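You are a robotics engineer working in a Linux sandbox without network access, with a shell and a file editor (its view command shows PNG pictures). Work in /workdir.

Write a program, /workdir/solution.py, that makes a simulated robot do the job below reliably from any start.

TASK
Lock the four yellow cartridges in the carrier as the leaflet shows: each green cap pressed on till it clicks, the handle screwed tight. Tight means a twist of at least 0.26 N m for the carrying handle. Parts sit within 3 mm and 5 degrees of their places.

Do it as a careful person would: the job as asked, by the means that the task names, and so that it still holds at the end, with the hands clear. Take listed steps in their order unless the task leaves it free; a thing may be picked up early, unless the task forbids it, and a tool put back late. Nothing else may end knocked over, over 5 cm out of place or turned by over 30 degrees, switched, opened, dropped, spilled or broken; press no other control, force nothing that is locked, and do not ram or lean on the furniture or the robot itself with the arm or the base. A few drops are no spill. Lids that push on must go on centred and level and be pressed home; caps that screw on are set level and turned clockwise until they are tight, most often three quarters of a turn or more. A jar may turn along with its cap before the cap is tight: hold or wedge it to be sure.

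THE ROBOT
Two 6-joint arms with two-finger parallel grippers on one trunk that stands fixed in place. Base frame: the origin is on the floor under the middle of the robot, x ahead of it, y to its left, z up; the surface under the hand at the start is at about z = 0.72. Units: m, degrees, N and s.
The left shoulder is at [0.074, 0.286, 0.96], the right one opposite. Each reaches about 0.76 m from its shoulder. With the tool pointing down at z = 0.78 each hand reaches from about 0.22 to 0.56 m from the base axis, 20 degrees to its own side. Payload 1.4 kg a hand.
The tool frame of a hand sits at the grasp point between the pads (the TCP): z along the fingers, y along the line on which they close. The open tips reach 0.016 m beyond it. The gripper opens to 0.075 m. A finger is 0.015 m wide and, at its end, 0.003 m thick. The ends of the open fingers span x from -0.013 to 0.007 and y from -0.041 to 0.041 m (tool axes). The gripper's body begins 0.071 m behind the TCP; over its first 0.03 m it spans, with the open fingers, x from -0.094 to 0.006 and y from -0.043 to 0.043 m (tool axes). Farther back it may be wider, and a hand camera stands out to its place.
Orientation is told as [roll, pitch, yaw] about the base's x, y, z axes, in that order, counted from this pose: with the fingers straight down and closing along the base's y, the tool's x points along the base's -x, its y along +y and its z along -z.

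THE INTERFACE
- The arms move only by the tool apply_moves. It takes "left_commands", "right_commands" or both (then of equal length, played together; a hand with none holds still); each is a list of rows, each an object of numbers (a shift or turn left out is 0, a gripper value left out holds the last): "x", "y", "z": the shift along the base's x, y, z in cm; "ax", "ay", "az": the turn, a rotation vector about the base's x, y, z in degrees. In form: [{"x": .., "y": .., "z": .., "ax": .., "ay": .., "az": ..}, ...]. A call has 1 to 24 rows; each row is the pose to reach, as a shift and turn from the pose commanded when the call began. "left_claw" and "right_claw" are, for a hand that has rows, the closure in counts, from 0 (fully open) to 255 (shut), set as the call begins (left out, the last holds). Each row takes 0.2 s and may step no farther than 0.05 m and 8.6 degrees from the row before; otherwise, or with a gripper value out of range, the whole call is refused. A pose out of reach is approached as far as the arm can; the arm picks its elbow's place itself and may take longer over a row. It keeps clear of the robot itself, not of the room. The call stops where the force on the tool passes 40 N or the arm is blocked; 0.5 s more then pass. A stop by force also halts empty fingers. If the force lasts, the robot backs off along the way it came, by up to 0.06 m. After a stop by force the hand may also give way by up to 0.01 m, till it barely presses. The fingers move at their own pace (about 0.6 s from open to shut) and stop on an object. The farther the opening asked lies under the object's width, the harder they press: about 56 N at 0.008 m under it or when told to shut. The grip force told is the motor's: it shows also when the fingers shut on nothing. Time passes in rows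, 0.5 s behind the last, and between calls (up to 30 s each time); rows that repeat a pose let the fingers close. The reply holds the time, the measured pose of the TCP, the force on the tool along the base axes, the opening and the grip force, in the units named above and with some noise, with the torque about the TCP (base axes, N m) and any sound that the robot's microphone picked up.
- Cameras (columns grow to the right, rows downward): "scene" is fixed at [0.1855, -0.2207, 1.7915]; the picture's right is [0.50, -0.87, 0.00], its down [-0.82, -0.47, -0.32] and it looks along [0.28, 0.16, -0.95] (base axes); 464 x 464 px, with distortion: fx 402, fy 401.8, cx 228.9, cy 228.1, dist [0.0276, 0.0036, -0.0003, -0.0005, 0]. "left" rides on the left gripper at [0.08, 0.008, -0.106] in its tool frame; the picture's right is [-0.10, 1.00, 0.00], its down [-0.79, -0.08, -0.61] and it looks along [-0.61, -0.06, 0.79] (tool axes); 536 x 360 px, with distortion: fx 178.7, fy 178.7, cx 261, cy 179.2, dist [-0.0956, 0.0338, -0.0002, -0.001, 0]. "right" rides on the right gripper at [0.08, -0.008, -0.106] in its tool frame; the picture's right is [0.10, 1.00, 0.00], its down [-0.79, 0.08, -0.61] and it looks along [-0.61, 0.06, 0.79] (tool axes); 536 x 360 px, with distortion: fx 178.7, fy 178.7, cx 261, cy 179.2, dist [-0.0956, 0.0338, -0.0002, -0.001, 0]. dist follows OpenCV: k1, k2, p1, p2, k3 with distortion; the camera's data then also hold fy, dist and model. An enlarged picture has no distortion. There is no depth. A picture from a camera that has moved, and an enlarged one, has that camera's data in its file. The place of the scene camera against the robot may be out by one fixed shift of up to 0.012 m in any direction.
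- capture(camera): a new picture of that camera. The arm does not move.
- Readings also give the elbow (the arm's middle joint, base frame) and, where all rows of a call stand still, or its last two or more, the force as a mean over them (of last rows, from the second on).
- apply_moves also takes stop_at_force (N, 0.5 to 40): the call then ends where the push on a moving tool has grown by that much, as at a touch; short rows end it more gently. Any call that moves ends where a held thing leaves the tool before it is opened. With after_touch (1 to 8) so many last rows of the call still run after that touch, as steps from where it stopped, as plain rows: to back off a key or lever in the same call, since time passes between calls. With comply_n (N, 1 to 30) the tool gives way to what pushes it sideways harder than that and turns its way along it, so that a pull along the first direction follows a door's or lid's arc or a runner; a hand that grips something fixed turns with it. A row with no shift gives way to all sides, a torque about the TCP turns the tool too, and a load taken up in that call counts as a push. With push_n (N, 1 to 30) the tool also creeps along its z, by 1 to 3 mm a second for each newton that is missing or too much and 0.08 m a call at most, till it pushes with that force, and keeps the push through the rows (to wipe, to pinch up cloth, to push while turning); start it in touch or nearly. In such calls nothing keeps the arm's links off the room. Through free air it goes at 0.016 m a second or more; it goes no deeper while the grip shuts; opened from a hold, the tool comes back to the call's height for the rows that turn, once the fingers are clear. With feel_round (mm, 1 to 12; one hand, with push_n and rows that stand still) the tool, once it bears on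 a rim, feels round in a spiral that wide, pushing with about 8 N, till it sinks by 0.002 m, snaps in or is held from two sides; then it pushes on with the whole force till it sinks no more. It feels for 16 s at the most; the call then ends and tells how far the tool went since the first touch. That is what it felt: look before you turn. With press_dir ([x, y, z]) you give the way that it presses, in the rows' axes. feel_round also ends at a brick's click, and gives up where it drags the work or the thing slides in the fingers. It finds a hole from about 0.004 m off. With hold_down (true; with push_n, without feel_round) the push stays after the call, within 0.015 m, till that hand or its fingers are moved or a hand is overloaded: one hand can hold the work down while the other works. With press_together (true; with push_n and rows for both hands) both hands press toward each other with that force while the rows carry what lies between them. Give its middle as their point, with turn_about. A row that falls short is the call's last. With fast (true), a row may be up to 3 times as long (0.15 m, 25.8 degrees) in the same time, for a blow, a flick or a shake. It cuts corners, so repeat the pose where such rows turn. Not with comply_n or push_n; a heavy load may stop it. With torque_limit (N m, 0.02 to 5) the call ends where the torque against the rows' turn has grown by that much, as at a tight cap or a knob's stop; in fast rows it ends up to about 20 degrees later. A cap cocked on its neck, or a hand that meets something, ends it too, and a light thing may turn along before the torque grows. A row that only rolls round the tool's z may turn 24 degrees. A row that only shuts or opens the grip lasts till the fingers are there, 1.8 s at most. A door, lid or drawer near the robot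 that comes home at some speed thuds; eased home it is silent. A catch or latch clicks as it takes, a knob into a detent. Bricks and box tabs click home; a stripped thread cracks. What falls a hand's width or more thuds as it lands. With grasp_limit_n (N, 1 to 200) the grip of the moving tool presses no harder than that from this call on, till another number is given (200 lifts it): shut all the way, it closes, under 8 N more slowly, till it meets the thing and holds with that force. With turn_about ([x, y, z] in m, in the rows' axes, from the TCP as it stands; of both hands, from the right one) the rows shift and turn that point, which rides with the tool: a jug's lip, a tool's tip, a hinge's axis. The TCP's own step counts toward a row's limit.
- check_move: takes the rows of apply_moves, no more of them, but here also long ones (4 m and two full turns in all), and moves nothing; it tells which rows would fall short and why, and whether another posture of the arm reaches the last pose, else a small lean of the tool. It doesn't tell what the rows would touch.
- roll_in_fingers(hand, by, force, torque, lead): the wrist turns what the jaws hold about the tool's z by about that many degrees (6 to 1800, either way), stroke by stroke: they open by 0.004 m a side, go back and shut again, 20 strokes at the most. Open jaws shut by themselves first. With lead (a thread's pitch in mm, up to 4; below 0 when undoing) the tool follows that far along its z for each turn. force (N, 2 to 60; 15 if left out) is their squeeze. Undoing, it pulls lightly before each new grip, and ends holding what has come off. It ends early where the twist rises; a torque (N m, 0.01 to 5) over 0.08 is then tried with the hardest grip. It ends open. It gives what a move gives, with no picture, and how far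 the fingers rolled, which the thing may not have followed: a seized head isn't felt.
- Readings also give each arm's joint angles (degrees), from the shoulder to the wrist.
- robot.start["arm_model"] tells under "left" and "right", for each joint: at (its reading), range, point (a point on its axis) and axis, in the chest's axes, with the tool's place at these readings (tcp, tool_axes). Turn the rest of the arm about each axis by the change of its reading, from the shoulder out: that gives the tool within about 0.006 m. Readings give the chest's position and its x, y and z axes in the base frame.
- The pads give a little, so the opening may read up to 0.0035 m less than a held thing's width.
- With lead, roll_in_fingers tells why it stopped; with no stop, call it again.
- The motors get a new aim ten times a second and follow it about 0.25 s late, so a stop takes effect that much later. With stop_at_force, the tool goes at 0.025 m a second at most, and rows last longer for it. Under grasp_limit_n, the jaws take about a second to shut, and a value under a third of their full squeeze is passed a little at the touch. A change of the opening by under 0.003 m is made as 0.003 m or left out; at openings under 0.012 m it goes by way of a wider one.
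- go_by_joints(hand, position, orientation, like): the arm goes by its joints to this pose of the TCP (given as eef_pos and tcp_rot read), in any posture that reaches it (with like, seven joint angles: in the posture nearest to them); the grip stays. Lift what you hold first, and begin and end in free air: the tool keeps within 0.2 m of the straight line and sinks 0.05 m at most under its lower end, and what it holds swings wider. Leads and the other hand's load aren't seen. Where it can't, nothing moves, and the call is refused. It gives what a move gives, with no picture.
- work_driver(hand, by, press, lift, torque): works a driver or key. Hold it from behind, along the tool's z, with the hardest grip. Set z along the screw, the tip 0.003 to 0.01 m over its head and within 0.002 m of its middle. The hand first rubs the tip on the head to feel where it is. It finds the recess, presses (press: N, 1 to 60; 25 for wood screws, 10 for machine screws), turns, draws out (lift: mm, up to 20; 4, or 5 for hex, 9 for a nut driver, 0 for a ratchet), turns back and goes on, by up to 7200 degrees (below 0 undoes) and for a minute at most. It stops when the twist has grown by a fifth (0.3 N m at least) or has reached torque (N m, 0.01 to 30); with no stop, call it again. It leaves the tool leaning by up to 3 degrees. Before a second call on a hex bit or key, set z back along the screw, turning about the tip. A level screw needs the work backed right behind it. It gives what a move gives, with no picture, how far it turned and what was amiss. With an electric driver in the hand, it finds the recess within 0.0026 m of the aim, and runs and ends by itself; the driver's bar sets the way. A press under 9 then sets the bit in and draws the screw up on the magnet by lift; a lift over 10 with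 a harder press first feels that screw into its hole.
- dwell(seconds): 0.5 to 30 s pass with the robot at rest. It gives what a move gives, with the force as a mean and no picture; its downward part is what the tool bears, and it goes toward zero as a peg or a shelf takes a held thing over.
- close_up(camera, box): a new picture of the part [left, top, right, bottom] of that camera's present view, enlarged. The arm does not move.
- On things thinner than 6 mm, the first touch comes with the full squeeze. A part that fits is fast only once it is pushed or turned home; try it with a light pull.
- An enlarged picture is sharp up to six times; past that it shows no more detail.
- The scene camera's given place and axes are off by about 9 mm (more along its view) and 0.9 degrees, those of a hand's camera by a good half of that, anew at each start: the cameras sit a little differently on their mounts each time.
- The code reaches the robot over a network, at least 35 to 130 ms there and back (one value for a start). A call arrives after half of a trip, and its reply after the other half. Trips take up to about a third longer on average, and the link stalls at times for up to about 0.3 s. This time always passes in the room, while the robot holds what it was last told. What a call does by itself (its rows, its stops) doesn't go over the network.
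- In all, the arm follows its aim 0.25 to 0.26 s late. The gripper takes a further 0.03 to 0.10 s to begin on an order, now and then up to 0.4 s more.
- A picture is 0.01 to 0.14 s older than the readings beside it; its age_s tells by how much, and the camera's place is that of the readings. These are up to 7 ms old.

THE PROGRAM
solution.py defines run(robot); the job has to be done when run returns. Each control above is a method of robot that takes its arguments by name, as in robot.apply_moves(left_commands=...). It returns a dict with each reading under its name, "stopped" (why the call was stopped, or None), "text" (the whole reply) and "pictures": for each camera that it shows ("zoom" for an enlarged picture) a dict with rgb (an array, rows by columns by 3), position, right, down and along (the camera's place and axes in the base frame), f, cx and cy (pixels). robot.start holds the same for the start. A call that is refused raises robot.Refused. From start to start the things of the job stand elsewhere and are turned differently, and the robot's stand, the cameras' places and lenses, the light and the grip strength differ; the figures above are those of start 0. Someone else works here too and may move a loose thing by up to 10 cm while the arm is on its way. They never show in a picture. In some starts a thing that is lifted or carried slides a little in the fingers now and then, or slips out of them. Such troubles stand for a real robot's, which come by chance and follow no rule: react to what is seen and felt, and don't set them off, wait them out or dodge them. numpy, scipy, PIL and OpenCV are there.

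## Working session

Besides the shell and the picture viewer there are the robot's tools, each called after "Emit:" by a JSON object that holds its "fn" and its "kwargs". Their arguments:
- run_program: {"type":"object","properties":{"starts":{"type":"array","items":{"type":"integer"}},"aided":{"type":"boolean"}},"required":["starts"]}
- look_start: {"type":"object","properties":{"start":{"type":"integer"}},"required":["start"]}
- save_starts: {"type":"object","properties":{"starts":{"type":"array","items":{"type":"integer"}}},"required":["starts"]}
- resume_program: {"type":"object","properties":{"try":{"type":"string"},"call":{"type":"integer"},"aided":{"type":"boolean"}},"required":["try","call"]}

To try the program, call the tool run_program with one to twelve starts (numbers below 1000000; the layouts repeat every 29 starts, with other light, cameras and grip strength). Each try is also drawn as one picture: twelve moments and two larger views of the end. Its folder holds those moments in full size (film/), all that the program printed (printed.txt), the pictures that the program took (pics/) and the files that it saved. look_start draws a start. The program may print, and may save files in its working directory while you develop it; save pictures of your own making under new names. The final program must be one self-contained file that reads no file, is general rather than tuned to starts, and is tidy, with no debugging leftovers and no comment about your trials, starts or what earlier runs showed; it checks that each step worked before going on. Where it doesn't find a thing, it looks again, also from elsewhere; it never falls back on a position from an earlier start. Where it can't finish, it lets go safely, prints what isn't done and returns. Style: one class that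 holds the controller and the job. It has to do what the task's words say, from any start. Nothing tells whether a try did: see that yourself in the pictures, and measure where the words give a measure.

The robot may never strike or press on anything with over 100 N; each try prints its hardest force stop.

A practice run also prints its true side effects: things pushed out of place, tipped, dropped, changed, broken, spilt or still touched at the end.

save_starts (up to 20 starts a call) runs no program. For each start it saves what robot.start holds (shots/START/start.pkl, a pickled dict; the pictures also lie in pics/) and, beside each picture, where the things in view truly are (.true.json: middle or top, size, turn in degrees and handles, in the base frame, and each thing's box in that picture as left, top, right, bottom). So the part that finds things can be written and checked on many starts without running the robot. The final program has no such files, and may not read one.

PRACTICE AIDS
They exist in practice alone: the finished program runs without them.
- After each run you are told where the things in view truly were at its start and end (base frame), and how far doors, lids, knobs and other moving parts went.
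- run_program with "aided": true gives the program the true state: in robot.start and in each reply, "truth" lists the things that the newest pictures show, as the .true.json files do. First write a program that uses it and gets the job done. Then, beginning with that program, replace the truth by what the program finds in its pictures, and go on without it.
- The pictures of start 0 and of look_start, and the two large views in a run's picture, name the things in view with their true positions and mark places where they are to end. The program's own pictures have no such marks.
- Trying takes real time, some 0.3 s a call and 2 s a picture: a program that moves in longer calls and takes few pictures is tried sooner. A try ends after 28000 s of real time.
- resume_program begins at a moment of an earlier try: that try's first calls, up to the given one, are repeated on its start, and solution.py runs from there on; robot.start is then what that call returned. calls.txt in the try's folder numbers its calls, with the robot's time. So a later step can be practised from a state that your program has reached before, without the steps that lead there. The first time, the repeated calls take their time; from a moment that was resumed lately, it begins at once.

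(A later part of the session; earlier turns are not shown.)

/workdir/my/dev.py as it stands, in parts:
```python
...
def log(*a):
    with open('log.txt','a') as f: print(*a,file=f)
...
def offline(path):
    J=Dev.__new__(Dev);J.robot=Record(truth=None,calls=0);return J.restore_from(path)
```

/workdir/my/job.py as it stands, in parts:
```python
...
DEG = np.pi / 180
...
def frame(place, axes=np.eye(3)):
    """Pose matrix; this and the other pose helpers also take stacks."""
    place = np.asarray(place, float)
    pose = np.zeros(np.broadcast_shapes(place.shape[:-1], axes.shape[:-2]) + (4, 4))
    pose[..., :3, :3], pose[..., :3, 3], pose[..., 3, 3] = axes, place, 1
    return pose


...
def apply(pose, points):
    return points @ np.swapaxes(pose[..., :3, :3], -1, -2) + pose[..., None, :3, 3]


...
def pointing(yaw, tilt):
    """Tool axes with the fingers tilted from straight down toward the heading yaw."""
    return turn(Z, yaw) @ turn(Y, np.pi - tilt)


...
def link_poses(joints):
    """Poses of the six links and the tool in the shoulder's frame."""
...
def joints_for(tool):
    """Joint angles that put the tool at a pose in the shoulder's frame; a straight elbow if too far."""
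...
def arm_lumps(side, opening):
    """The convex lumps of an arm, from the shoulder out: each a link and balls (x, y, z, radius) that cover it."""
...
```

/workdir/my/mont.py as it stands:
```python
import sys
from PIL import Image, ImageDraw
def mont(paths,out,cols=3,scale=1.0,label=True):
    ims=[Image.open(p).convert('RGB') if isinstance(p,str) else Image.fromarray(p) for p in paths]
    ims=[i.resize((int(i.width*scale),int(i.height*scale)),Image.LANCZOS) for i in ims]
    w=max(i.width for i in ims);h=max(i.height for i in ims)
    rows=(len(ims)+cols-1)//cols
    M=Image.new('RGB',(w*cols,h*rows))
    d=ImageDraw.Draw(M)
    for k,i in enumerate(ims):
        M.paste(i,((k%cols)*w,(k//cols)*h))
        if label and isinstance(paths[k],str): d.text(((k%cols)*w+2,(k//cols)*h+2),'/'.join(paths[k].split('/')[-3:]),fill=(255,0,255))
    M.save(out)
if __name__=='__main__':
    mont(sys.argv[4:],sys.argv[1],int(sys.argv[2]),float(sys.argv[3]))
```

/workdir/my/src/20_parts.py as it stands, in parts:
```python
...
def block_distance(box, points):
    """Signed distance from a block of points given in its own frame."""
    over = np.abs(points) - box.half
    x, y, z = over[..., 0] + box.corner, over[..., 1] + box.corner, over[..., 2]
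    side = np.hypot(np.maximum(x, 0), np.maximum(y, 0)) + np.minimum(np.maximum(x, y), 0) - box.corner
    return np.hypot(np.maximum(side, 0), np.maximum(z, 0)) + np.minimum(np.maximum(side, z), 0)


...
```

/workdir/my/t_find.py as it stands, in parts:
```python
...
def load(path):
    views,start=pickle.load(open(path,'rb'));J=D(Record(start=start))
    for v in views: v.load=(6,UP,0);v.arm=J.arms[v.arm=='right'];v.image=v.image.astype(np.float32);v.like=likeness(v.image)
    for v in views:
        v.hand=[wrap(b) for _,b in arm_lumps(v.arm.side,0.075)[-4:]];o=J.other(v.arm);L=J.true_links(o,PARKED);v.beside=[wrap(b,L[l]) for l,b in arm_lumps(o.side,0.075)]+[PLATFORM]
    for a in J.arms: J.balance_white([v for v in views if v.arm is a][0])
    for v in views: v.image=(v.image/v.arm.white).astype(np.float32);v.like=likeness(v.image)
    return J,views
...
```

```bash
cd /workdir/my; cat sl.sh; grep -n "" ../runs/039_start31/log.txt | sed -n '/SEATED cartridge/,$p' | awk 'NR>0' | cut -c1-230 | tail -n 95 | head -75
```

```text
#!/bin/bash
# short log
grep -E "SETBACK|!!|PLAN|PECK|ENDS|GONE|SEARCH|RECONS|tighten|rivals|SURVEY|press" /workdir/runs/$1/log.txt | grep -v "'heard': 'snap'" | sed -e 's/; the commanded pose is now the measured one//' | cut -c1-${2:-170}
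108:   #219 t328 sink at[ 2.5  1.3 34.2] lean[-0.3 -0.4] F[2.6 1.5 5.3]
109:   #220 t330 sunk at[ 1.8  2.  35. ] lean[ 0.  -0.3] F[-1.7 -2.5  1.7]
110:  #220 t330 PECK aim[-1.  0.] touched[-0.2  0.9] h35.0
111:   #225 t335 sink at[ 0.1  0.4 37.4] lean[-0.1 -0. ] F[4.3 3.8 1.8]
112:   #226 t336 sink at[ 1.9  1.8 34.8] lean[-0.7 -0.5] F[1.4 1.2 1.4]
113:   #227 t337 sink at[ 2.7  1.8 33.8] lean[-1.1 -0.9] F[1.8 1.4 1.3]
114:   #228 t339 sunk at[ 1.4  1.5 34.2] lean[-0.5 -0.8] F[-1.1 -1.   1.2]
115:  #228 t339 PECK aim[-0.8 -1. ] touched[-0.7 -0.9] h34.2
116:   #232 t343 sink at[-0.6 -0.1 35.1] lean[0.3 0. ] F[-4.2 -4.4 -2.7]
117:   #233 t344 sink at[ 2.9  2.4 33.8] lean[-0.7 -0.8] F[3.3 3.  6. ]
118:   #234 t345 sunk at[ 1.8  3.7 34.2] lean[-0.3 -0.9] F[-0.5 -0.8  2.8]
119:  #234 t345 PECK aim[ 1.  -1.5] touched[1.4 0.7] h34.2
120:   #241 t352 sink at[ 0.9  0.4 35.4] lean[-0.  -0.1] F[4.1 2.8 1.5]
121:   #242 t353 sink at[ 3.5  2.1 34.3] lean[-0.9 -0.8] F[4.5 3.8 3.4]
122:   #243 t354 sunk at[ 1.9  2.5 34.1] lean[-0.6 -0.7] F[-2.8 -2.  -0.9]
123:  #243 t354 PECK aim[ 1.  -1.5] touched[ 1.3 -1.4] h34.1
124:   #250 t361 sink at[ 2.4  1.2 35.3] lean[-0.2 -0.2] F[6.4 5.3 3.5]
125:   #251 t362 sink at[ 4.5  3.9 33.9] lean[-1.  -0.8] F[1.6 1.7 2.6]
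126:   #252 t364 sunk at[ 4.4  4.1 34. ] lean[-0.8 -1.1] F[0.9 1.1 2. ]
127:  #252 t364 PECK aim[-1.8  0.5] touched[1.  2.1] h34.0
128:   #255 t368 sink at[-0.1  0.4 35.7] lean[0.2 0.1] F[7.  4.4 2.8]
129:   #256 t369 sink at[ 3.2  2.1 34.6] lean[-0.5 -0.3] F[7.8 6.1 3.1]
130:   #257 t370 sunk at[ 0.8  1.5 35.1] lean[-0.3 -0.3] F[2.9 1.4 2.6]
131:  #257 t370 PECK aim[-1.8  0.5] touched[-3.7 -1. ] h35.1
132:   #263 t376 sink at[ 0.8  1.  35. ] lean[-0.2  0.1] F[1.5 1.1 1.8]
133:   #264 t377 sink at[ 4.8  4.1 34. ] lean[-1.1 -0.7] F[2.8 1.7 3.3]
134:   #265 t378 sunk at[ 4.2  4.4 33.9] lean[-0.8 -0.8] F[-1.5 -2.8  1.5]
135:  #265 t378 PECK aim[-1.8  0.5] touched[0.5 2.4] h33.9
136:   #269 t383 sink at[-1.6 -1.  35.8] lean[0.4 0.2] F[1.9 2.3 1.7]
137:   #270 t384 sink at[-3.  -2.2 32. ] lean[0.4 0.2] F[1.5 1.2 0.4]
138:   #271 t385 sink at[-3.1 -1.8 27.7] lean[0.3 0.2] F[6.2 3.5 2.3]
139:   #272 t386 sink at[-6.4 -5.1 23.2] lean[0.8 0.6] F[-2.9 -1.5 -0.9]
140:   #273 t388 sink at[-5.7 -5.4 21.4] lean[0.6 0.8] F[-1.  -0.2  0.7]
141:   #274 t390 sunk at[-5.6 -5.8 20.7] lean[0.9 0.8] F[-5.  -3.6 -2.7]
142:   #275 t392 sink at[-5.2 -5.2 19.8] lean[0.5 0.8] F[-0.2 -0.1  0.8]
143:   #276 t393 sunk at[-5.1 -4.9 20.4] lean[1.  1.1] F[-2.6 -1.6  0.1]
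144:   #277 t397 press at[-4.9 -4.3 18.5] lean[-0.6 -0.1] F[3.  0.7 8.7]
145:   #278 t401 press at[-5.  -4.7 17.5] lean[-0.3 -0.4] F[-8.1 -5.6  2.6]
146:   #279 t405 press at[-5.3 -4.4 17.5] lean[ 0.2 -0.5] F[4.1 0.2 9.5]
147:   #280 t409 press at[-5.9 -5.5 15.2] lean[ 0.4 -0.9] F[1.1 0.8 6.5]
148:   #281 t413 press at[-10.1  -1.3  14.1] lean[ 1.2 -0.9] F[0.7 0.6 5.3]
149:  #286 t417 look yoke plate m0.04 p0.09 err[ 51.1 222.1 180. ] true[ -51. -222.    0.] tilt 0.1/180 yaw 54.0 BAD carrier 0.09/5/p0.24 BAD cap 0.00/21/p0.66
150:#286 t417 SETBACK the yoke plate didn't stay in its seat
151:  #287 t417 look BAD carrier 0.02/57/p0.25 BAD handle 0.35/20/p0.90
152:  #288 t417 look BAD carrier 0.08/45/p0.32 BAD cap 0.00/21/p0.50 BAD handle 0.00/8/p0.00
153:#288 t417 PLAN yoke plate at[ 355.4 -236.5  761.9] right cost 1.0 w30 tilt 15 -> seat[397.9 -87.  914.9] lean 0
154:  #293 t432 look yoke plate m0.99 p0.98 err[ 8.6 73.3 21.7] true[ -51. -222.    0.] tilt 0.1/180 yaw 54.0 BAD carrier 0.00/56/p0.19
155:  #297 t437 look yoke plate m0.98 p0.97 err[ 8.8 72.7 21.4] true[ -51. -222.    0.] tilt 0.1/180 yaw 54.0 BAD carrier 0.00/57/p0.20
156:  #299 t443 at grasp miss[-0.5 -0.5 -0.6]
157:#302 t447 SETBACK the fingers missed the yoke plate
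158:  #303 t447 look BAD carrier 0.00/69/p0.22 BAD cap 0.05/22/p0.50
159:#303 t447 PLAN yoke plate at[ 355.5 -235.9  763.1] right cost 1.1 w30 tilt 15 -> seat[398.  -87.3 914.9] lean 0
160:  #306 t453 look yoke plate m0.97 p0.98 err[ 8.6 72.3 21.7] true[ -51. -222.    0.] tilt 0.1/180 yaw 54.0 BAD carrier 0.03/62/p0.31
161:  #311 t457 look yoke plate m0.96 p0.97 err[ 8.8 72.1 21.5] true[ -51. -222.    0.] tilt 0.1/180 yaw 54.0 BAD carrier 0.06/53/p0.30
162:  #312 t459 at grasp miss[-0.1  0.1  0.2]
163:#315 t463 SETBACK the fingers missed the yoke plate
164:  #316 t463 look BAD carrier 0.06/49/p0.27 BAD cap 0.28/18/p0.85
165:#316 t463 PLAN yoke plate at[ 355.5 -235.   762.7] right cost 1.3 w30 tilt 35 -> seat[398.  -86.9 914.9] lean 0
166:  #319 t467 look yoke plate m0.99 p0.96 err[ 9.6 71.4 21.3] true[ -52. -220.    0.] tilt 0.0/180 yaw 54.0 BAD carrier 0.15/47/p0.36
167:  #323 t470 look yoke plate m0.98 p0.96 err[ 9.5 71.4 21.2] true[ -52. -220.    0.] tilt 0.0/180 yaw 54.0 BAD carrier 0.14/37/p0.38
168:  #325 t472 at grasp miss[-0.6  0.1 -0.5]
169:#328 t476 SETBACK the fingers missed the yoke plate
170:  #329 t476 look BAD carrier 0.10/41/p0.32 BAD cap 0.29/21/p0.90
171:#329 t476 PLAN yoke plate at[ 356.  -235.1  762.1] right cost 2.0 w30 tilt 25 -> seat[398.3 -86.5 914.9] lean 0
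172:  #332 t479 look yoke plate m0.88 p0.94 err[ 1.8 71.  21.1] true[ -52. -220.    0.] tilt 0.1/180 yaw 54.0 BAD carrier 0.04/51/p0.10
173:  #335 t485 RECONSIDERED carrier 0.14->0.60 err[0. 0. 0.] true[0. 0. 0.] tilt 0.0/0 yaw -131.0
174:  #336 t485 look yoke plate m0.96 p0.95 err[  2.2 -16.2  21.2] true[ -52. -220.    0.] tilt 0.1/180 yaw 54.0 BAD carrier 0.40/45/p0.75
175:  #337 t490 at grasp miss[0.7 0.2 0.6]
176:#340 t494 SETBACK the fingers missed the yoke plate
177:  #341 t494 look BAD cap 0.38/24/p0.98
178:#341 t494 PLAN yoke plate at[ 369.9 -232.5  762.1] left cost 1.1 w30 tilt 40 -> seat[406.5   0.5 914.9] lean 0
179:  #345 t504 RECONSIDERED carrier 0.02->0.60 err[0. 0. 0.] true[0. 0. 0.] tilt 0.0/0 yaw -131.0
180:  #346 t504 look yoke plate m0.98 p0.96 err[ 0.4  0.6 21.1] true[ -38. -219.    0.] tilt 0.0/180 yaw 54.0
181:  #352 t508 look yoke plate m0.96 p0.96 err[ 0.4  0.6 21. ] true[ -38. -219.    0.] tilt 0.0/180 yaw 54.0
182:  #356 t512 at grasp miss[ 0.1 -0.7  0.2]
```

View /workdir/runs/039_start31/film.png

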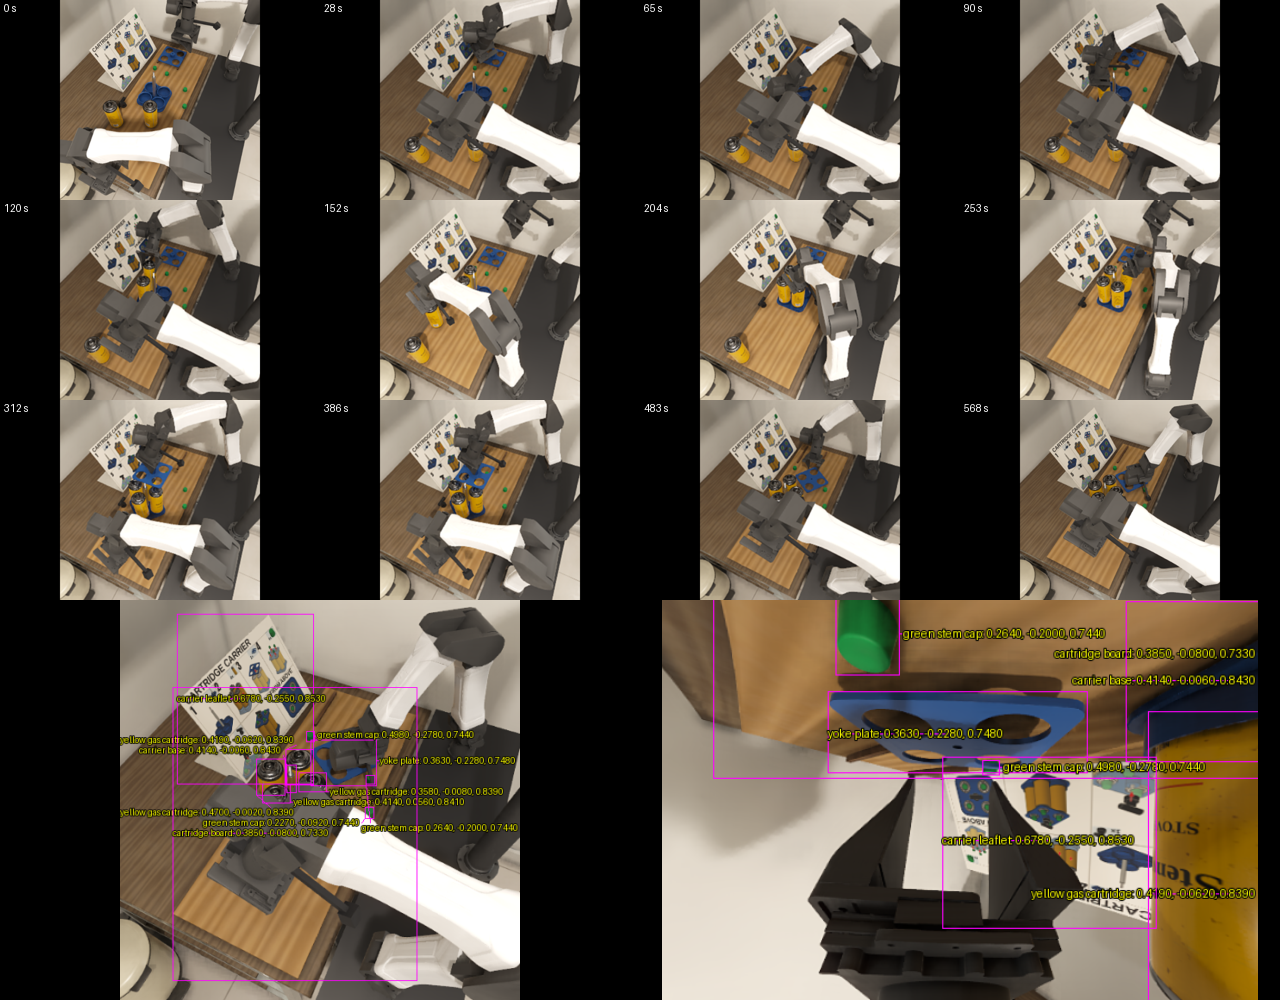

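```bash
cd /workdir/my; sed -n '60,108p' ../runs/039_start31/log.txt | cut -c1-230; ls ../runs/039_start31 | grep -E "^o0[12][0-9][0-9]" | tr '\n' ' '; cat mo.py
```

```text
   #131 t204 sink at[ 1.8 -1.4 20.7] lean[-3.9  4.1] F[ 1.6 -0.8  2.2]
   #132 t206 sunk at[ 1.  -0.6 20.7] lean[-3.7  3.9] F[-1.1  1.4  0.7]
   #133 t208 sink at[ 3.9 -3.5 20.1] lean[-4.   4.3] F[ 2.7 -2.5  2.1]
   #134 t211 sunk at[ 0.5 -1.2 10.7] lean[-3.3  3.7] F[-3.6  4.6 -3.8]
   #135 t214 sink at[-0.5  0.1  7.2] lean[-0.3  0.6] F[-3.6  4.3 -3.6]
   #136 t215 sink at[-0.1  1.4  6.9] lean[-0.3  0.5] F[-2.6  4.7 -1.6]
   #137 t217 sunk at[-0.3  0.9  7.1] lean[-0.1  0.3] F[-6.6  6.4  1.2]
   #138 t221 press at[-0.4  0.2  2.4] lean[-0.2  0.2] F[ 4.9 -6.3  3. ]
   #139 t225 press at[0.4 1.  1.7] lean[-0.1  0.2] F[-2.7  4.8 -0.6]
  #144 t229 look cartridge m0.91 p0.89 err[-0.4  0.2 -1.2] true[-40.   40.    8.5] tilt 0.5/0 yaw 84.0
#144 t229 SEATED cartridge err[-0.2 -0.2 -1.1] true[-40.   40.    8.5] tilt 0.1/0 yaw 84.0
saved at0144 cpu 29
#144 t229 PLAN cartridge at[470.  318.6 816. ] left cost 1.7 w65 tilt 60 -> seat[ 357.1 -128.6  742.4] lean 0
  #147 t235 look cartridge m0.94 p0.98 err[-0.7  0.   0.6] true[ 75.  406.   -0.5] tilt 0.1/0 yaw -61.0
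  #153 t239 look cartridge m0.89 p0.97 err[-0.7 -1.6  0.6] true[ 75.  406.   -0.5] tilt 0.1/0 yaw -61.0 BAD handle 0.33/39/p0.77
  #156 t242 at grasp miss[ 1.2 -0.2  0. ]
  #160 t245 look cartridge m0.88 p0.97 err[-0.7 -0.4  0.5] true[ 77.  406.   41.5] tilt 0.5/1 yaw -61.0 hand[128.3   0.4  72. ] BAD handle 0.20/15/p0.55
  #164 t253 look cartridge m0.88 p0.97 err[ 1.3  0.3 -0.5] true[-50.  -51.   60.5] tilt 5.3/7 yaw -61.0 hand[128.8   0.5  71. ]
   #168 t258 sink at[ 0.3 -0.5 23.1] lean[-3.7 -3.2] F[ 0.7 -8.1 -2.5]
   #169 t260 sink at[ 0.3  0.1 19.3] lean[-3.6 -3.2] F[-0.4  0.8 -1.3]
   #170 t261 sink at[ 0.2 -0.1 18.3] lean[-3.8 -3.2] F[-0.1 -0.6 -0.7]
   #171 t263 sink at[ 0.3  0.6 12.3] lean[-0.3 -0.3] F[ 1.7 -7.5 -3.9]
   #172 t264 sink at[ 0.1  0.5 11.3] lean[-0.4 -0.3] F[-0.3 -0.1  0.7]
   #173 t267 sunk at[-0.3  1.6 12.4] lean[ 0.  -0.4] F[-0.9  2.7  2.2]
   #174 t271 press at[6.5 1.  7.5] lean[-1.3 -0.2] F[-0.5 -1.4  2. ]
   !! #175 {'left hand out of reach, approached as far as the arm can': "row 10 (row 10: the arm would meet the robot's body; short by 0.003 m and 1.0 degrees)"}
   #175 t273 press at[-0.4  3.4 -4.5] lean[ 0.4 -1. ] F[-0.3 -0.7 17.3]
   !! #176 {'left hand out of reach, approached as far as the arm can': "row 1 (row 1: the arm would meet the robot's body; short by 0.023 m and 4.0 degrees)"}
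   #176 t274 press at[-0.4  3.4 -4.5] lean[ 0.4 -1. ] F[-0.5  0.4 17.3]
   !! #179 {'left hand out of reach, approached as far as the arm can': "row 1 (row 1: the arm would meet the robot's body; short by 0.015 m and 3.0 degrees)"}
  #181 t276 look cartridge m0.31 p0.95 err[ 0.3 -0.7 -0. ] true[-40.  -39.    7.5] tilt 0.2/0 yaw -61.0
#181 t276 SEATED cartridge err[ 0.2 -1.2 -0. ] true[-40.  -39.    7.5] tilt 0.1/0 yaw -61.0
saved at0181 cpu 35
#181 t276 PLAN yoke plate at[ 428.2 -422.6  753.9] right cost 0.9 w30 tilt 20 -> seat[397.4 -86.7 914.9] lean 0
  #187 t288 look yoke plate m0.98 p0.98 err[ 9.1 72.9  1. ] true[  21. -409.   12.] tilt 0.1/0 yaw -90.0 BAD carrier 0.00/39/p0.08 BAD handle 0.17/12/p0.23
  #191 t293 look yoke plate m0.99 p0.98 err[ 9.8 73.7  0.9] true[  21. -409.   12.] tilt 0.2/0 yaw -90.0 BAD carrier 0.00/38/p0.05 BAD handle 0.06/17/p0.34
  #192 t296 at grasp miss[-1.2  0.3 -0. ]
  #196 t300 look yoke plate m0.80 p0.97 err[ 9.4 73.4  0.2] true[  22. -408.   48.] tilt 0.2/0 yaw -90.0 hand[ 5.5 -0.1 24.4] BAD carrier 0.00/40/p0.03 BAD handle 0.32/22/p0.63
  #199 t306 look yoke plate m0.94 p0.98 err[ 7.8 74.5  0.6] true[-12. -74. 230.] tilt 0.5/1 yaw -90.0 hand[ 5.8 -0.2 24.6] BAD handle 0.00/9/p0.00
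   #203 t311 sink at[ 1.1  1.5 34.9] lean[-0.2 -0.2] F[2.6 2.9 2.4]
   #204 t312 sink at[ 2.2  1.9 34.2] lean[-0.8 -0.6] F[1.8 1.6 3.4]
   #205 t314 sunk at[ 1.9  2.6 34.6] lean[-0.2 -0.4] F[-1.2 -1.6  1.2]
  #205 t314 PECK aim[0. 0.] touched[1.9 2.6] h34.6
   #209 t318 sink at[ 0.7 -0.1 35.5] lean[-0.4 -0.1] F[8.3 7.  3.8]
   #210 t319 sink at[ 2.5  1.3 34.5] lean[-1.1 -0.6] F[5.7 4.7 5.3]
   #211 t320 sunk at[ 1.5  1.1 35. ] lean[-0.5 -0.5] F[ 1.3  1.6 -0.7]
  #211 t320 PECK aim[0. 0.] touched[0.7 0.1] h35.0
   #218 t327 sink at[ 0.7  0.5 36.1] lean[-0.  -0.1] F[ 0.3 -0.8  0.2]
   #219 t328 sink at[ 2.5  1.3 34.2] lean[-0.3 -0.4] F[2.6 1.5 5.3]
o0101.jpg o0102.jpg o0104.jpg o0105.jpg o0122.jpg o0123.jpg o0143.jpg o0144.jpg o0146.jpg o0147.jpg o0152.jpg o0153.jpg o0159.jpg o0160.jpg o0163.jpg o0164.jpg o0180.jpg o0181.jpg o0186.jpg o0187.jpg o0190.jpg o0191.jpg o0195.jpg o0196.jpg o0198.jpg o0199.jpg o0285.jpg o0286.jpg o0287.jpg o0288.jpg o0292.jpg o0293.jpg o0296.jpg o0297.jpg """mo.py RUN cols scale n n n -> a.png"""
import cv2,numpy as np,glob,sys,os
if os.path.exists('/workdir/my/a.png'): os.remove('/workdir/my/a.png')
d=glob.glob(f'/workdir/runs/{sys.argv[1]}*')[0];c=int(sys.argv[2]);k=float(sys.argv[3]);names=[int(n) for n in sys.argv[4:]]
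have=[int(f[-8:-4]) for f in glob.glob(d+'/o[0-9]*.jpg')];names=[min(have,key=lambda h:abs(h-n)) for n in names]
ims=[cv2.resize(cv2.imread(f'{d}/o{n:04d}.jpg'),(int(536*k),int(360*k)),interpolation=cv2.INTER_CUBIC) for n in names]
for im,n in zip(ims,names): cv2.putText(im,str(n),(5,20),0,0.7,(0,255,255),2)
while len(ims)%c: ims.append(0*ims[0])
cv2.imwrite('/workdir/my/a.png',np.vstack([np.hstack(ims[i:i+c]) for i in range(0,len(ims),c)]))
```

```bash
cd /workdir/my; export OMP_NUM_THREADS=1; python3 - <<'E'
import pickle,numpy as np
np.set_printoptions(precision=3,suppress=True,linewidth=220)
L=pickle.load(open('/workdir/runs/039_start31/log.pkl','rb'))
for i in range(172,200):
    n,k,o=L[i-1]
    b=[(t['centre'],t['yaw']) for t in o.get('truth') or [] if 'base' in t['name']]
    rows=k.get('left_commands') or k.get('right_commands') or []
    print(i,n,len(rows),{a:b for a,b in k.items() if 'commands' not in a},'t',o.get('time'),np.array(o.get('left_eef_pos',0)),np.array(o.get('left_tcp_rot',0)),'F',o.get('left_ft_force'),b, {a:round(v,1) for a,v in rows[-1].items()} if rows else '')
E
python3 mo.py 039_start31 3 0.9 163 180 181 186 198 199
```

```text
172 apply_moves 4 {} t 264.2 [ 0.365 -0.124  0.905] [ -4.9 -60.3   4.7] F [-0.3, -0.1, 0.7] [([0.405, -0.08, 0.843], -90.0)] {'x': 0.0, 'y': -0.1, 'z': -1.0, 'ax': -0.0, 'ay': -0.0, 'az': -0.0}
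173 apply_moves 10 {} t 266.8 [ 0.364 -0.123  0.903] [ -4.5 -59.4   4. ] F [-0.9, 2.7, 2.2] [([0.405, -0.08, 0.843], -90.0)] {'x': -1.4, 'y': 1.2, 'z': -3.3, 'ax': 5.9, 'ay': 5.8, 'az': -2.3}
174 apply_moves 17 {} t 270.7 [ 0.368 -0.123  0.899] [ -5.2 -60.9   4.9] F [-0.5, -1.4, 2.0] [([0.405, -0.08, 0.843], -90.0)] {'x': 0.6, 'y': -0.6, 'z': 0.2, 'ax': -2.4, 'ay': -2.3, 'az': 0.9}
175 apply_moves 17 {} t 273.3 [ 0.365 -0.123  0.887] [ -3.3 -59.3   2.6] F [-0.3, -0.7, 17.3] [([0.405, -0.08, 0.843], -90.0)] {'x': -0.0, 'y': -0.0, 'z': 0.0, 'ax': -0.0, 'ay': -0.0, 'az': -0.0}
176 apply_moves 17 {} t 274.1 [ 0.365 -0.123  0.887] [ -3.3 -59.3   2.6] F [-0.5, 0.4, 17.3] [([0.405, -0.08, 0.843], -90.0)] {'x': -0.0, 'y': -0.0, 'z': 0.0, 'ax': -0.0, 'ay': -0.0, 'az': -0.0}
177 apply_moves 1 {} t 274.8 [ 0.364 -0.124  0.887] [ -3.  -59.4   2.2] F [-2.4, 4.7, 18.1] [([0.405, -0.08, 0.843], -90.0)] {'x': 0.0, 'y': 0.1, 'z': -0.5, 'ax': 1.1, 'ay': 0.3, 'az': -0.6}
178 apply_moves 1 {'left_claw': 0} t 275.8 [ 0.331 -0.11   0.813] [  9.3 -47.9 -12.9] F [0.2, -6.1, 2.4] [([0.405, -0.08, 0.843], -90.0)] {'x': 0.0}
179 apply_moves 15 {} t 276.5 [ 0.33  -0.109  0.812] [  9.9 -47.5 -13.7] F [0.0, -6.7, 4.0] [([0.405, -0.08, 0.843], -90.0)] {'x': -7.6, 'y': -0.0, 'z': 4.1, 'ax': 0.2, 'ay': 0.3, 'az': 0.1}
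180 capture 0 {'camera': 'left'} t None 0 0 F None [([0.405, -0.08, 0.843], -90.0)] 
181 close_up 0 {'camera': 'left', 'box': [85, 78, 444, 319]} t None 0 0 F None [([0.405, -0.08, 0.843], -90.0)] 
182 apply_moves 15 {} t 281.5 [ 0.34  -0.11   0.812] [ 11.5 -41.3 -22.5] F [-3.9, -9.8, 4.9] [([0.405, -0.081, 0.843], -89.0)] {'x': 1.4, 'y': 2.8, 'z': -1.0, 'ax': 7.3, 'ay': 9.2, 'az': -5.7}
183 apply_moves 14 {} t 284.9 [0.314 0.344 0.943] [ 10.1 -10.  -14.2] F [2.0, -1.0, 1.4] [([0.414, -0.006, 0.843], -131.0)] {'x': -2.5, 'y': 39.2, 'z': 16.2, 'ax': -3.5, 'ay': 23.6, 'az': 7.5}
184 apply_moves 1 {'right_claw': 78} t 285.8 [0.314 0.344 0.943] [ 10.1 -10.  -14.2] F [1.6, -1.4, 0.6] [([0.414, -0.006, 0.843], -131.0)] {'x': 0.0}
185 apply_moves 9 {} t 288.2 [0.314 0.344 0.943] [ 10.1 -10.  -14.1] F [1.3, -1.7, 0.2] [([0.414, -0.006, 0.843], -131.0)] {'x': 13.1, 'y': -11.8, 'z': -24.4, 'ax': -3.6, 'ay': 4.4, 'az': -0.4}
186 capture 0 {'camera': 'right'} t None 0 0 F None [([0.414, -0.006, 0.843], -131.0)] 
187 close_up 0 {'camera': 'right', 'box': [148, 22, 389, 184]} t None 0 0 F None [([0.414, -0.006, 0.843], -131.0)] 
188 apply_moves 4 {} t 292.3 [0.314 0.344 0.943] [ 10.1  -9.9 -14.1] F [2.3, -0.5, 1.1] [([0.414, -0.006, 0.843], -131.0)] {'x': 0.9, 'y': 0.0, 'z': -3.5, 'ax': 0.3, 'ay': 0.3, 'az': 0.6}
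189 apply_moves 1 {} t 293.1 [0.314 0.344 0.943] [ 10.1  -9.9 -14.1] F [1.6, 0.1, 0.3] [([0.414, -0.006, 0.843], -131.0)] {'x': 0.1, 'y': 0.1, 'z': 0.1, 'ax': 0.0, 'ay': -0.3, 'az': 0.0}
190 capture 0 {'camera': 'right'} t None 0 0 F None [([0.414, -0.006, 0.843], -131.0)] 
191 close_up 0 {'camera': 'right', 'box': [138, 27, 406, 207]} t None 0 0 F None [([0.414, -0.006, 0.843], -131.0)] 
192 apply_moves 2 {} t 296.4 [0.313 0.344 0.943] [ 10.1  -9.9 -14.1] F [1.5, 0.2, 0.1] [([0.414, -0.006, 0.843], -131.0)] {'x': 0.9, 'y': 0.3, 'z': -2.0, 'ax': 0.1, 'ay': -0.4, 'az': 0.2}
193 apply_moves 1 {'right_claw': 255} t 297.9 [0.313 0.344 0.943] [ 10.1  -9.9 -14.1] F [0.9, 0.4, -0.4] [([0.414, -0.006, 0.843], -131.0)] {'x': 0.0}
194 apply_moves 5 {} t 299.5 [0.313 0.344 0.943] [ 10.1  -9.9 -14.1] F [1.0, -0.1, 0.4] [([0.414, -0.006, 0.843], -131.0)] {'x': 0.5, 'y': -0.1, 'z': 4.4, 'ax': -0.2, 'ay': -1.0, 'az': 0.0}
195 capture 0 {'camera': 'right'} t None 0 0 F None [([0.414, -0.006, 0.843], -131.0)] 
196 close_up 0 {'camera': 'right', 'box': [108, 11, 428, 226]} t None 0 0 F None [([0.414, -0.006, 0.843], -131.0)] 
197 apply_moves 17 {} t 306.1 [0.313 0.344 0.943] [ 10.1  -9.9 -14.1] F [1.0, -0.7, 0.3] [([0.414, -0.006, 0.843], -131.0)] {'x': -3.6, 'y': 34.5, 'z': 18.4, 'ax': 4.1, 'ay': -1.8, 'az': 0.2}
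198 capture 0 {'camera': 'right'} t None 0 0 F None [([0.414, -0.006, 0.843], -131.0)] 
199 close_up 0 {'camera': 'right', 'box': [108, 10, 429, 226]} t None 0 0 F None [([0.414, -0.006, 0.843], -131.0)] 
```

View /workdir/my/a.png

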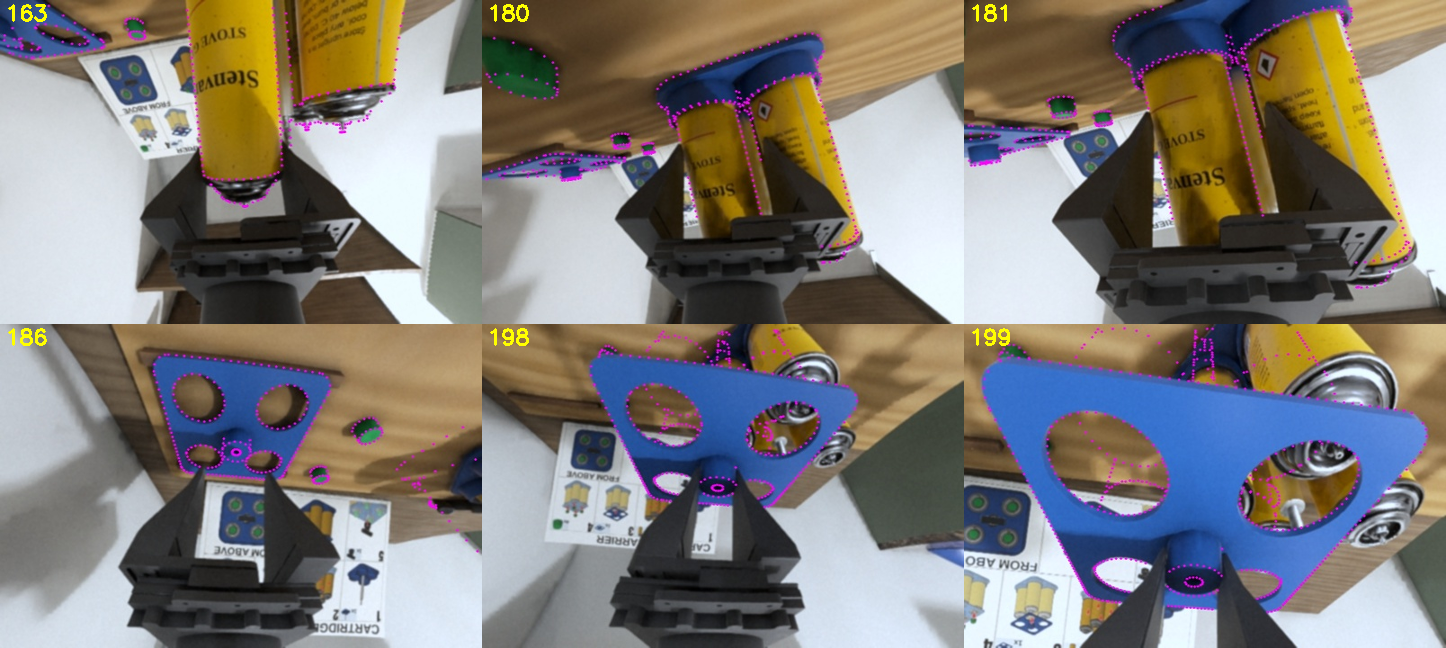

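```bash
cd /workdir/my; grep -h "out of reach" ../runs/0[23]*/log.txt | cut -c1-220 | tail -30; ./sl.sh 039_start35 | grep -B3 -A6 SETBACK
```

```text
   !! #884 {'right hand out of reach, approached as far as the arm can': 'row 3 (row 3: joint 4 at its end (1 is at the shoulder); short by 0.009 m and 0.0 degrees)'}
   !! #887 {'right hand out of reach, approached as far as the arm can': 'row 8 (row 8: joint 4 at its end (1 is at the shoulder); short by 0.005 m and 0.0 degrees)'}
   !! #528 {'left hand out of reach, approached as far as the arm can': 'row 5 (row 5: joint 4 at its end (1 is at the shoulder); short by 0.008 m and 0.0 degrees)'}
   !! #305 {'left hand out of reach, approached as far as the arm can': "row 1 (row 1: the arm can't take that pose from this posture; short by 0.0 m and 4.0 degrees)"}
   !! #278 {'left hand out of reach, approached as far as the arm can': "row 1 (row 1: the arm would meet the robot's body; short by 0.011 m and 0.0 degrees)"}
   !! #279 {'left hand out of reach, approached as far as the arm can': "row 2 (row 2: the arm would meet the robot's body; short by 0.006 m and 0.0 degrees)"}
   !! #280 {'left hand out of reach, approached as far as the arm can': "row 1 (row 1: the arm would meet the robot's body; short by 0.003 m and 0.0 degrees)"}
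   !! #281 {'left hand out of reach, approached as far as the arm can': "row 1 (row 1: the arm would meet the robot's body; short by 0.01 m and 0.0 degrees)"}
   !! #282 {'left hand out of reach, approached as far as the arm can': "row 1 (row 1: the arm would meet the robot's body; short by 0.008 m and 0.0 degrees)"}
   !! #343 {'right hand out of reach, approached as far as the arm can': "row 1 (row 1: the arm can't take that pose from this posture; short by 0.0 m and 4.0 degrees)"}
   !! #175 {'left hand out of reach, approached as far as the arm can': "row 10 (row 10: the arm would meet the robot's body; short by 0.003 m and 1.0 degrees)"}
   !! #176 {'left hand out of reach, approached as far as the arm can': "row 1 (row 1: the arm would meet the robot's body; short by 0.023 m and 4.0 degrees)"}
   !! #179 {'left hand out of reach, approached as far as the arm can': "row 1 (row 1: the arm would meet the robot's body; short by 0.015 m and 3.0 degrees)"}
   #330 t454 press at[ 1.4 -0.9 -0.7] lean[-0.4 -0.1] F[-1.6 -0.8  0.5]
#335 t457 PLAN cap at[ 318.7 -148.   743.1] right cost 2.4 w23 tilt 30 -> seat[442.2   3.6 924.1] lean 0
  #339 t464 ENDS votes 0.93 axis[0. 0.] err[-0.5  0.1 -0.4] true[ -83. -113.    0.] tilt 0.0/0 yaw -174.0
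#344 t467 SETBACK the cap isn't where it was
#345 t467 PLAN cap at[ 366.5 -177.5  743.3] right cost 1.9 w23 tilt 20 -> seat[442.5 -75.6 924. ] lean 0
  #348 t473 ENDS votes 1.00 axis[0. 0.] err[-0.8  0.8 -0.2] true[ -35. -142.    0.] tilt 0.0/0 yaw -163.0
  #352 t475 ENDS votes 1.94 axis[0. 0.] err[-0.7  0.2 -0.2] true[ -35. -142.    0.] tilt 0.1/0 yaw -163.0
   #365 t491 press at[-0.3 -0.   0.1] lean[-0.1 -0.2] F[-5.2 -2.4 -2.2]
#370 t494 PLAN cap at[524.6 -36.1 743. ] left cost 4.0 w23 tilt 50 -> seat[442.5   4.9 924.2] lean 0
  #375 t503 ENDS votes 0.28 axis[0. 0.] err[-0.4 -0.4 -0.5] true[122.   0.   0.] tilt 0.1/0 yaw 179.0
```

```bash
cd /workdir/my; export OMP_NUM_THREADS=1; python3 - <<'E'
import pickle,numpy as np,glob
np.set_printoptions(precision=3,suppress=True,linewidth=220)
for f in sorted(glob.glob('/workdir/runs/*/log.pkl')):
    try: L=pickle.load(open(f,'rb'))
    except Exception as e: continue
    t=0
    for i,e in enumerate(L):
        if len(e)!=3: continue
        n,k,o=e
        ks=[a for a in o if 'out of reach' in a]
        if ks and n=='apply_moves':
            rows=k.get('left_commands') or k.get('right_commands') or []
            print(f[14:25],i+1,len(rows),'dt %.1f'%(o['time']-t),o.get('stopped'),o[ks[0]][:150],[a for a in o if a not in ('truth','time','stopped',ks[0]) and not a.startswith(('left_','right_','chest'))])
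        t=o.get('time') or t
E
```

```text
025_start8/ 884 6 dt 1.9 None row 3 (row 3: joint 4 at its end (1 is at the shoulder); short by 0.009 m and 0.0 degrees) ["right joints allow a turn about the tool's z of"]
025_start8/ 887 8 dt 3.0 None row 8 (row 8: joint 4 at its end (1 is at the shoulder); short by 0.005 m and 0.0 degrees) ["right joints allow a turn about the tool's z of"]
027_start8/ 528 6 dt 3.5 None row 5 (row 5: joint 4 at its end (1 is at the shoulder); short by 0.008 m and 0.0 degrees) ["left joints allow a turn about the tool's z of"]
032_start0/ 305 1 dt 1.8 None row 1 (row 1: the arm can't take that pose from this posture; short by 0.0 m and 4.0 degrees) ["left joints allow a turn about the tool's z of"]
033_start3/ 278 2 dt 1.4 None row 1 (row 1: the arm would meet the robot's body; short by 0.011 m and 0.0 degrees) ["left joints allow a turn about the tool's z of", 'head pan, tilt']
033_start3/ 279 2 dt 0.9 None row 2 (row 2: the arm would meet the robot's body; short by 0.006 m and 0.0 degrees) ["left joints allow a turn about the tool's z of", 'head pan, tilt']
033_start3/ 280 2 dt 0.8 None row 1 (row 1: the arm would meet the robot's body; short by 0.003 m and 0.0 degrees) ["left joints allow a turn about the tool's z of", 'head pan, tilt']
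033_start3/ 281 2 dt 0.8 None row 1 (row 1: the arm would meet the robot's body; short by 0.01 m and 0.0 degrees) ["left joints allow a turn about the tool's z of", 'head pan, tilt']
033_start3/ 282 2 dt 0.7 None row 1 (row 1: the arm would meet the robot's body; short by 0.008 m and 0.0 degrees) ["left joints allow a turn about the tool's z of", 'head pan, tilt']
035_start15 343 1 dt 1.2 None row 1 (row 1: the arm can't take that pose from this posture; short by 0.0 m and 4.0 degrees) ["right joints allow a turn about the tool's z of", 'stops so far']
039_start31 175 17 dt 2.6 None row 10 (row 10: the arm would meet the robot's body; short by 0.003 m and 1.0 degrees) ["left joints allow a turn about the tool's z of"]
039_start31 176 17 dt 0.8 None row 1 (row 1: the arm would meet the robot's body; short by 0.023 m and 4.0 degrees) ["left joints allow a turn about the tool's z of"]
039_start31 179 15 dt 0.7 None row 1 (row 1: the arm would meet the robot's body; short by 0.015 m and 3.0 degrees) ["left joints allow a turn about the tool's z of"]
```

```bash
cd /workdir/my; export OMP_NUM_THREADS=1; cat > t_short.py <<'E'
from dev import *
J=offline('/workdir/runs/039_start31/at0181.pkl')
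L=pickle.load(open('/workdir/runs/039_start31/log.pkl','rb'))
arm=J.arms[0]
def reading(o): return frame(o['left_eef_pos'],Rotation.from_euler('xyz',o['left_tcp_rot'],degrees=True).as_matrix())@pointing(0,0)
def rowpose(aim,r): return frame(aim[:3,3]+np.array([r.get(k,0) for k in 'xyz'])/100,Rotation.from_rotvec([r.get(k,0) for k in('ax','ay','az')],degrees=True).as_matrix()@aim[:3,:3])
def gaps(P):
    q=joints_for(inv(arm.shoulder)@P);links=arm.shoulder@link_poses(q);out=[]
    for link,balls in arm_lumps(1,0.065):
        p=apply(links[link],balls[:,:3]);out.append((block_distance(J.body[0],apply(inv(J.body[0].at),p))-balls[:,3]).min()*1000)
    return q/DEG,np.array(out)
aim=reading(L[173][2])
for r in L[174][1]['left_commands']:
    P=rowpose(aim,r);print(P[:3,3]*1000,*gaps(P))
print('after',reading(L[177][2])[:3,3]*1000,*gaps(reading(L[177][2])))
for f in sorted(__import__('glob').glob('/workdir/runs/*/log.pkl')):
    try: L=pickle.load(open(f,'rb'))
    except Exception: continue
    c=[e for e in L if len(e)==3 and e[0]=='check_move']
    if c: print(f,len(c),{k:v for k,v in c[0][2].items() if k!='truth'});
E
python3 t_short.py | cut -c1-400
```

```text
[ 362.4 -118.2  884.3] [-66.3  37.8  -0.7  18.6  51.3 -49.2] [161.7 179.7 140.9  30.3 135.8 137.6 154.4 154. ]
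[ 356.7 -112.5  869.9] [-66.3  38.6  -0.1  20.   50.  -49.2] [160.5 171.9 131.   23.4 126.3 128.  147.1 144.7]
[ 350.6 -106.2  855.9] [-66.3  39.4   0.6  21.3  48.7 -49.1] [159.4 164.1 121.3  17.2 117.  119.1 140.3 136.3]
[344.4 -99.4 842.4] [-66.3  40.2   1.2  22.6  47.5 -49.1] [158.1 156.4 111.8  11.1 107.9 111.  134.1 128.9]
[337.9 -92.2 829.5] [-66.3  41.    1.9  23.9  46.3 -49. ] [156.9 148.8 102.6   5.   99.1 103.9 128.3 122.6]
[331.3 -84.5 817.1] [-66.3  41.8   2.5  25.2  45.  -49. ] [155.7 141.2  93.6  -1.1  90.6  97.7 123.2 116.7]
[324.4 -76.4 805.3] [-66.3  42.6   3.2  26.5  43.8 -48.9] [154.4 133.6  85.   -7.1  82.3  92.3 118.4 110.6]
[324.4 -76.4 805.3] [-66.3  42.6   3.2  26.5  43.8 -48.9] [154.4 133.6  85.   -7.1  82.3  92.3 118.4 110.6]
[324.4 -76.4 805.3] [-66.3  42.6   3.2  26.5  43.8 -48.9] [154.4 133.6  85.   -7.1  82.3  92.3 118.4 110.6]
[324.4 -76.4 805.3] [-66.3  42.6   3.2  26.5  43.8 -48.9] [154.4 133.6  85.   -7.1  82.3  92.3 118.4 110.6]
[331.3 -84.5 817.1] [-66.3  41.8   2.5  25.2  45.  -49. ] [155.7 141.2  93.6  -1.1  90.6  97.7 123.2 116.7]
[337.9 -92.2 829.5] [-66.3  41.    1.9  23.9  46.3 -49. ] [156.9 148.8 102.6   5.   99.1 103.9 128.3 122.6]
[344.4 -99.4 842.4] [-66.3  40.2   1.2  22.6  47.5 -49.1] [158.1 156.4 111.8  11.1 107.9 111.  134.1 128.9]
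[ 350.6 -106.2  855.9] [-66.3  39.4   0.6  21.3  48.7 -49.1] [159.4 164.1 121.3  17.2 117.  119.1 140.3 136.3]
[ 356.7 -112.5  869.9] [-66.3  38.6  -0.1  20.   50.  -49.2] [160.5 171.9 131.   23.4 126.3 128.  147.1 144.7]
[ 362.4 -118.2  884.3] [-66.3  37.8  -0.7  18.6  51.3 -49.2] [161.7 179.7 140.9  30.3 135.8 137.6 154.4 154. ]
[ 368.  -123.4  899.2] [-66.3  37.   -1.4  17.3  52.6 -49.3] [162.8 187.6 151.   38.5 145.6 146.4 162.2 164.2]
after [ 330.9 -109.9  813.1] [-67.1  43.8   0.2  21.8  43.5 -48.6] [152.4 135.4  90.7  -0.9  87.2  96.2 123.8 114.9]
```

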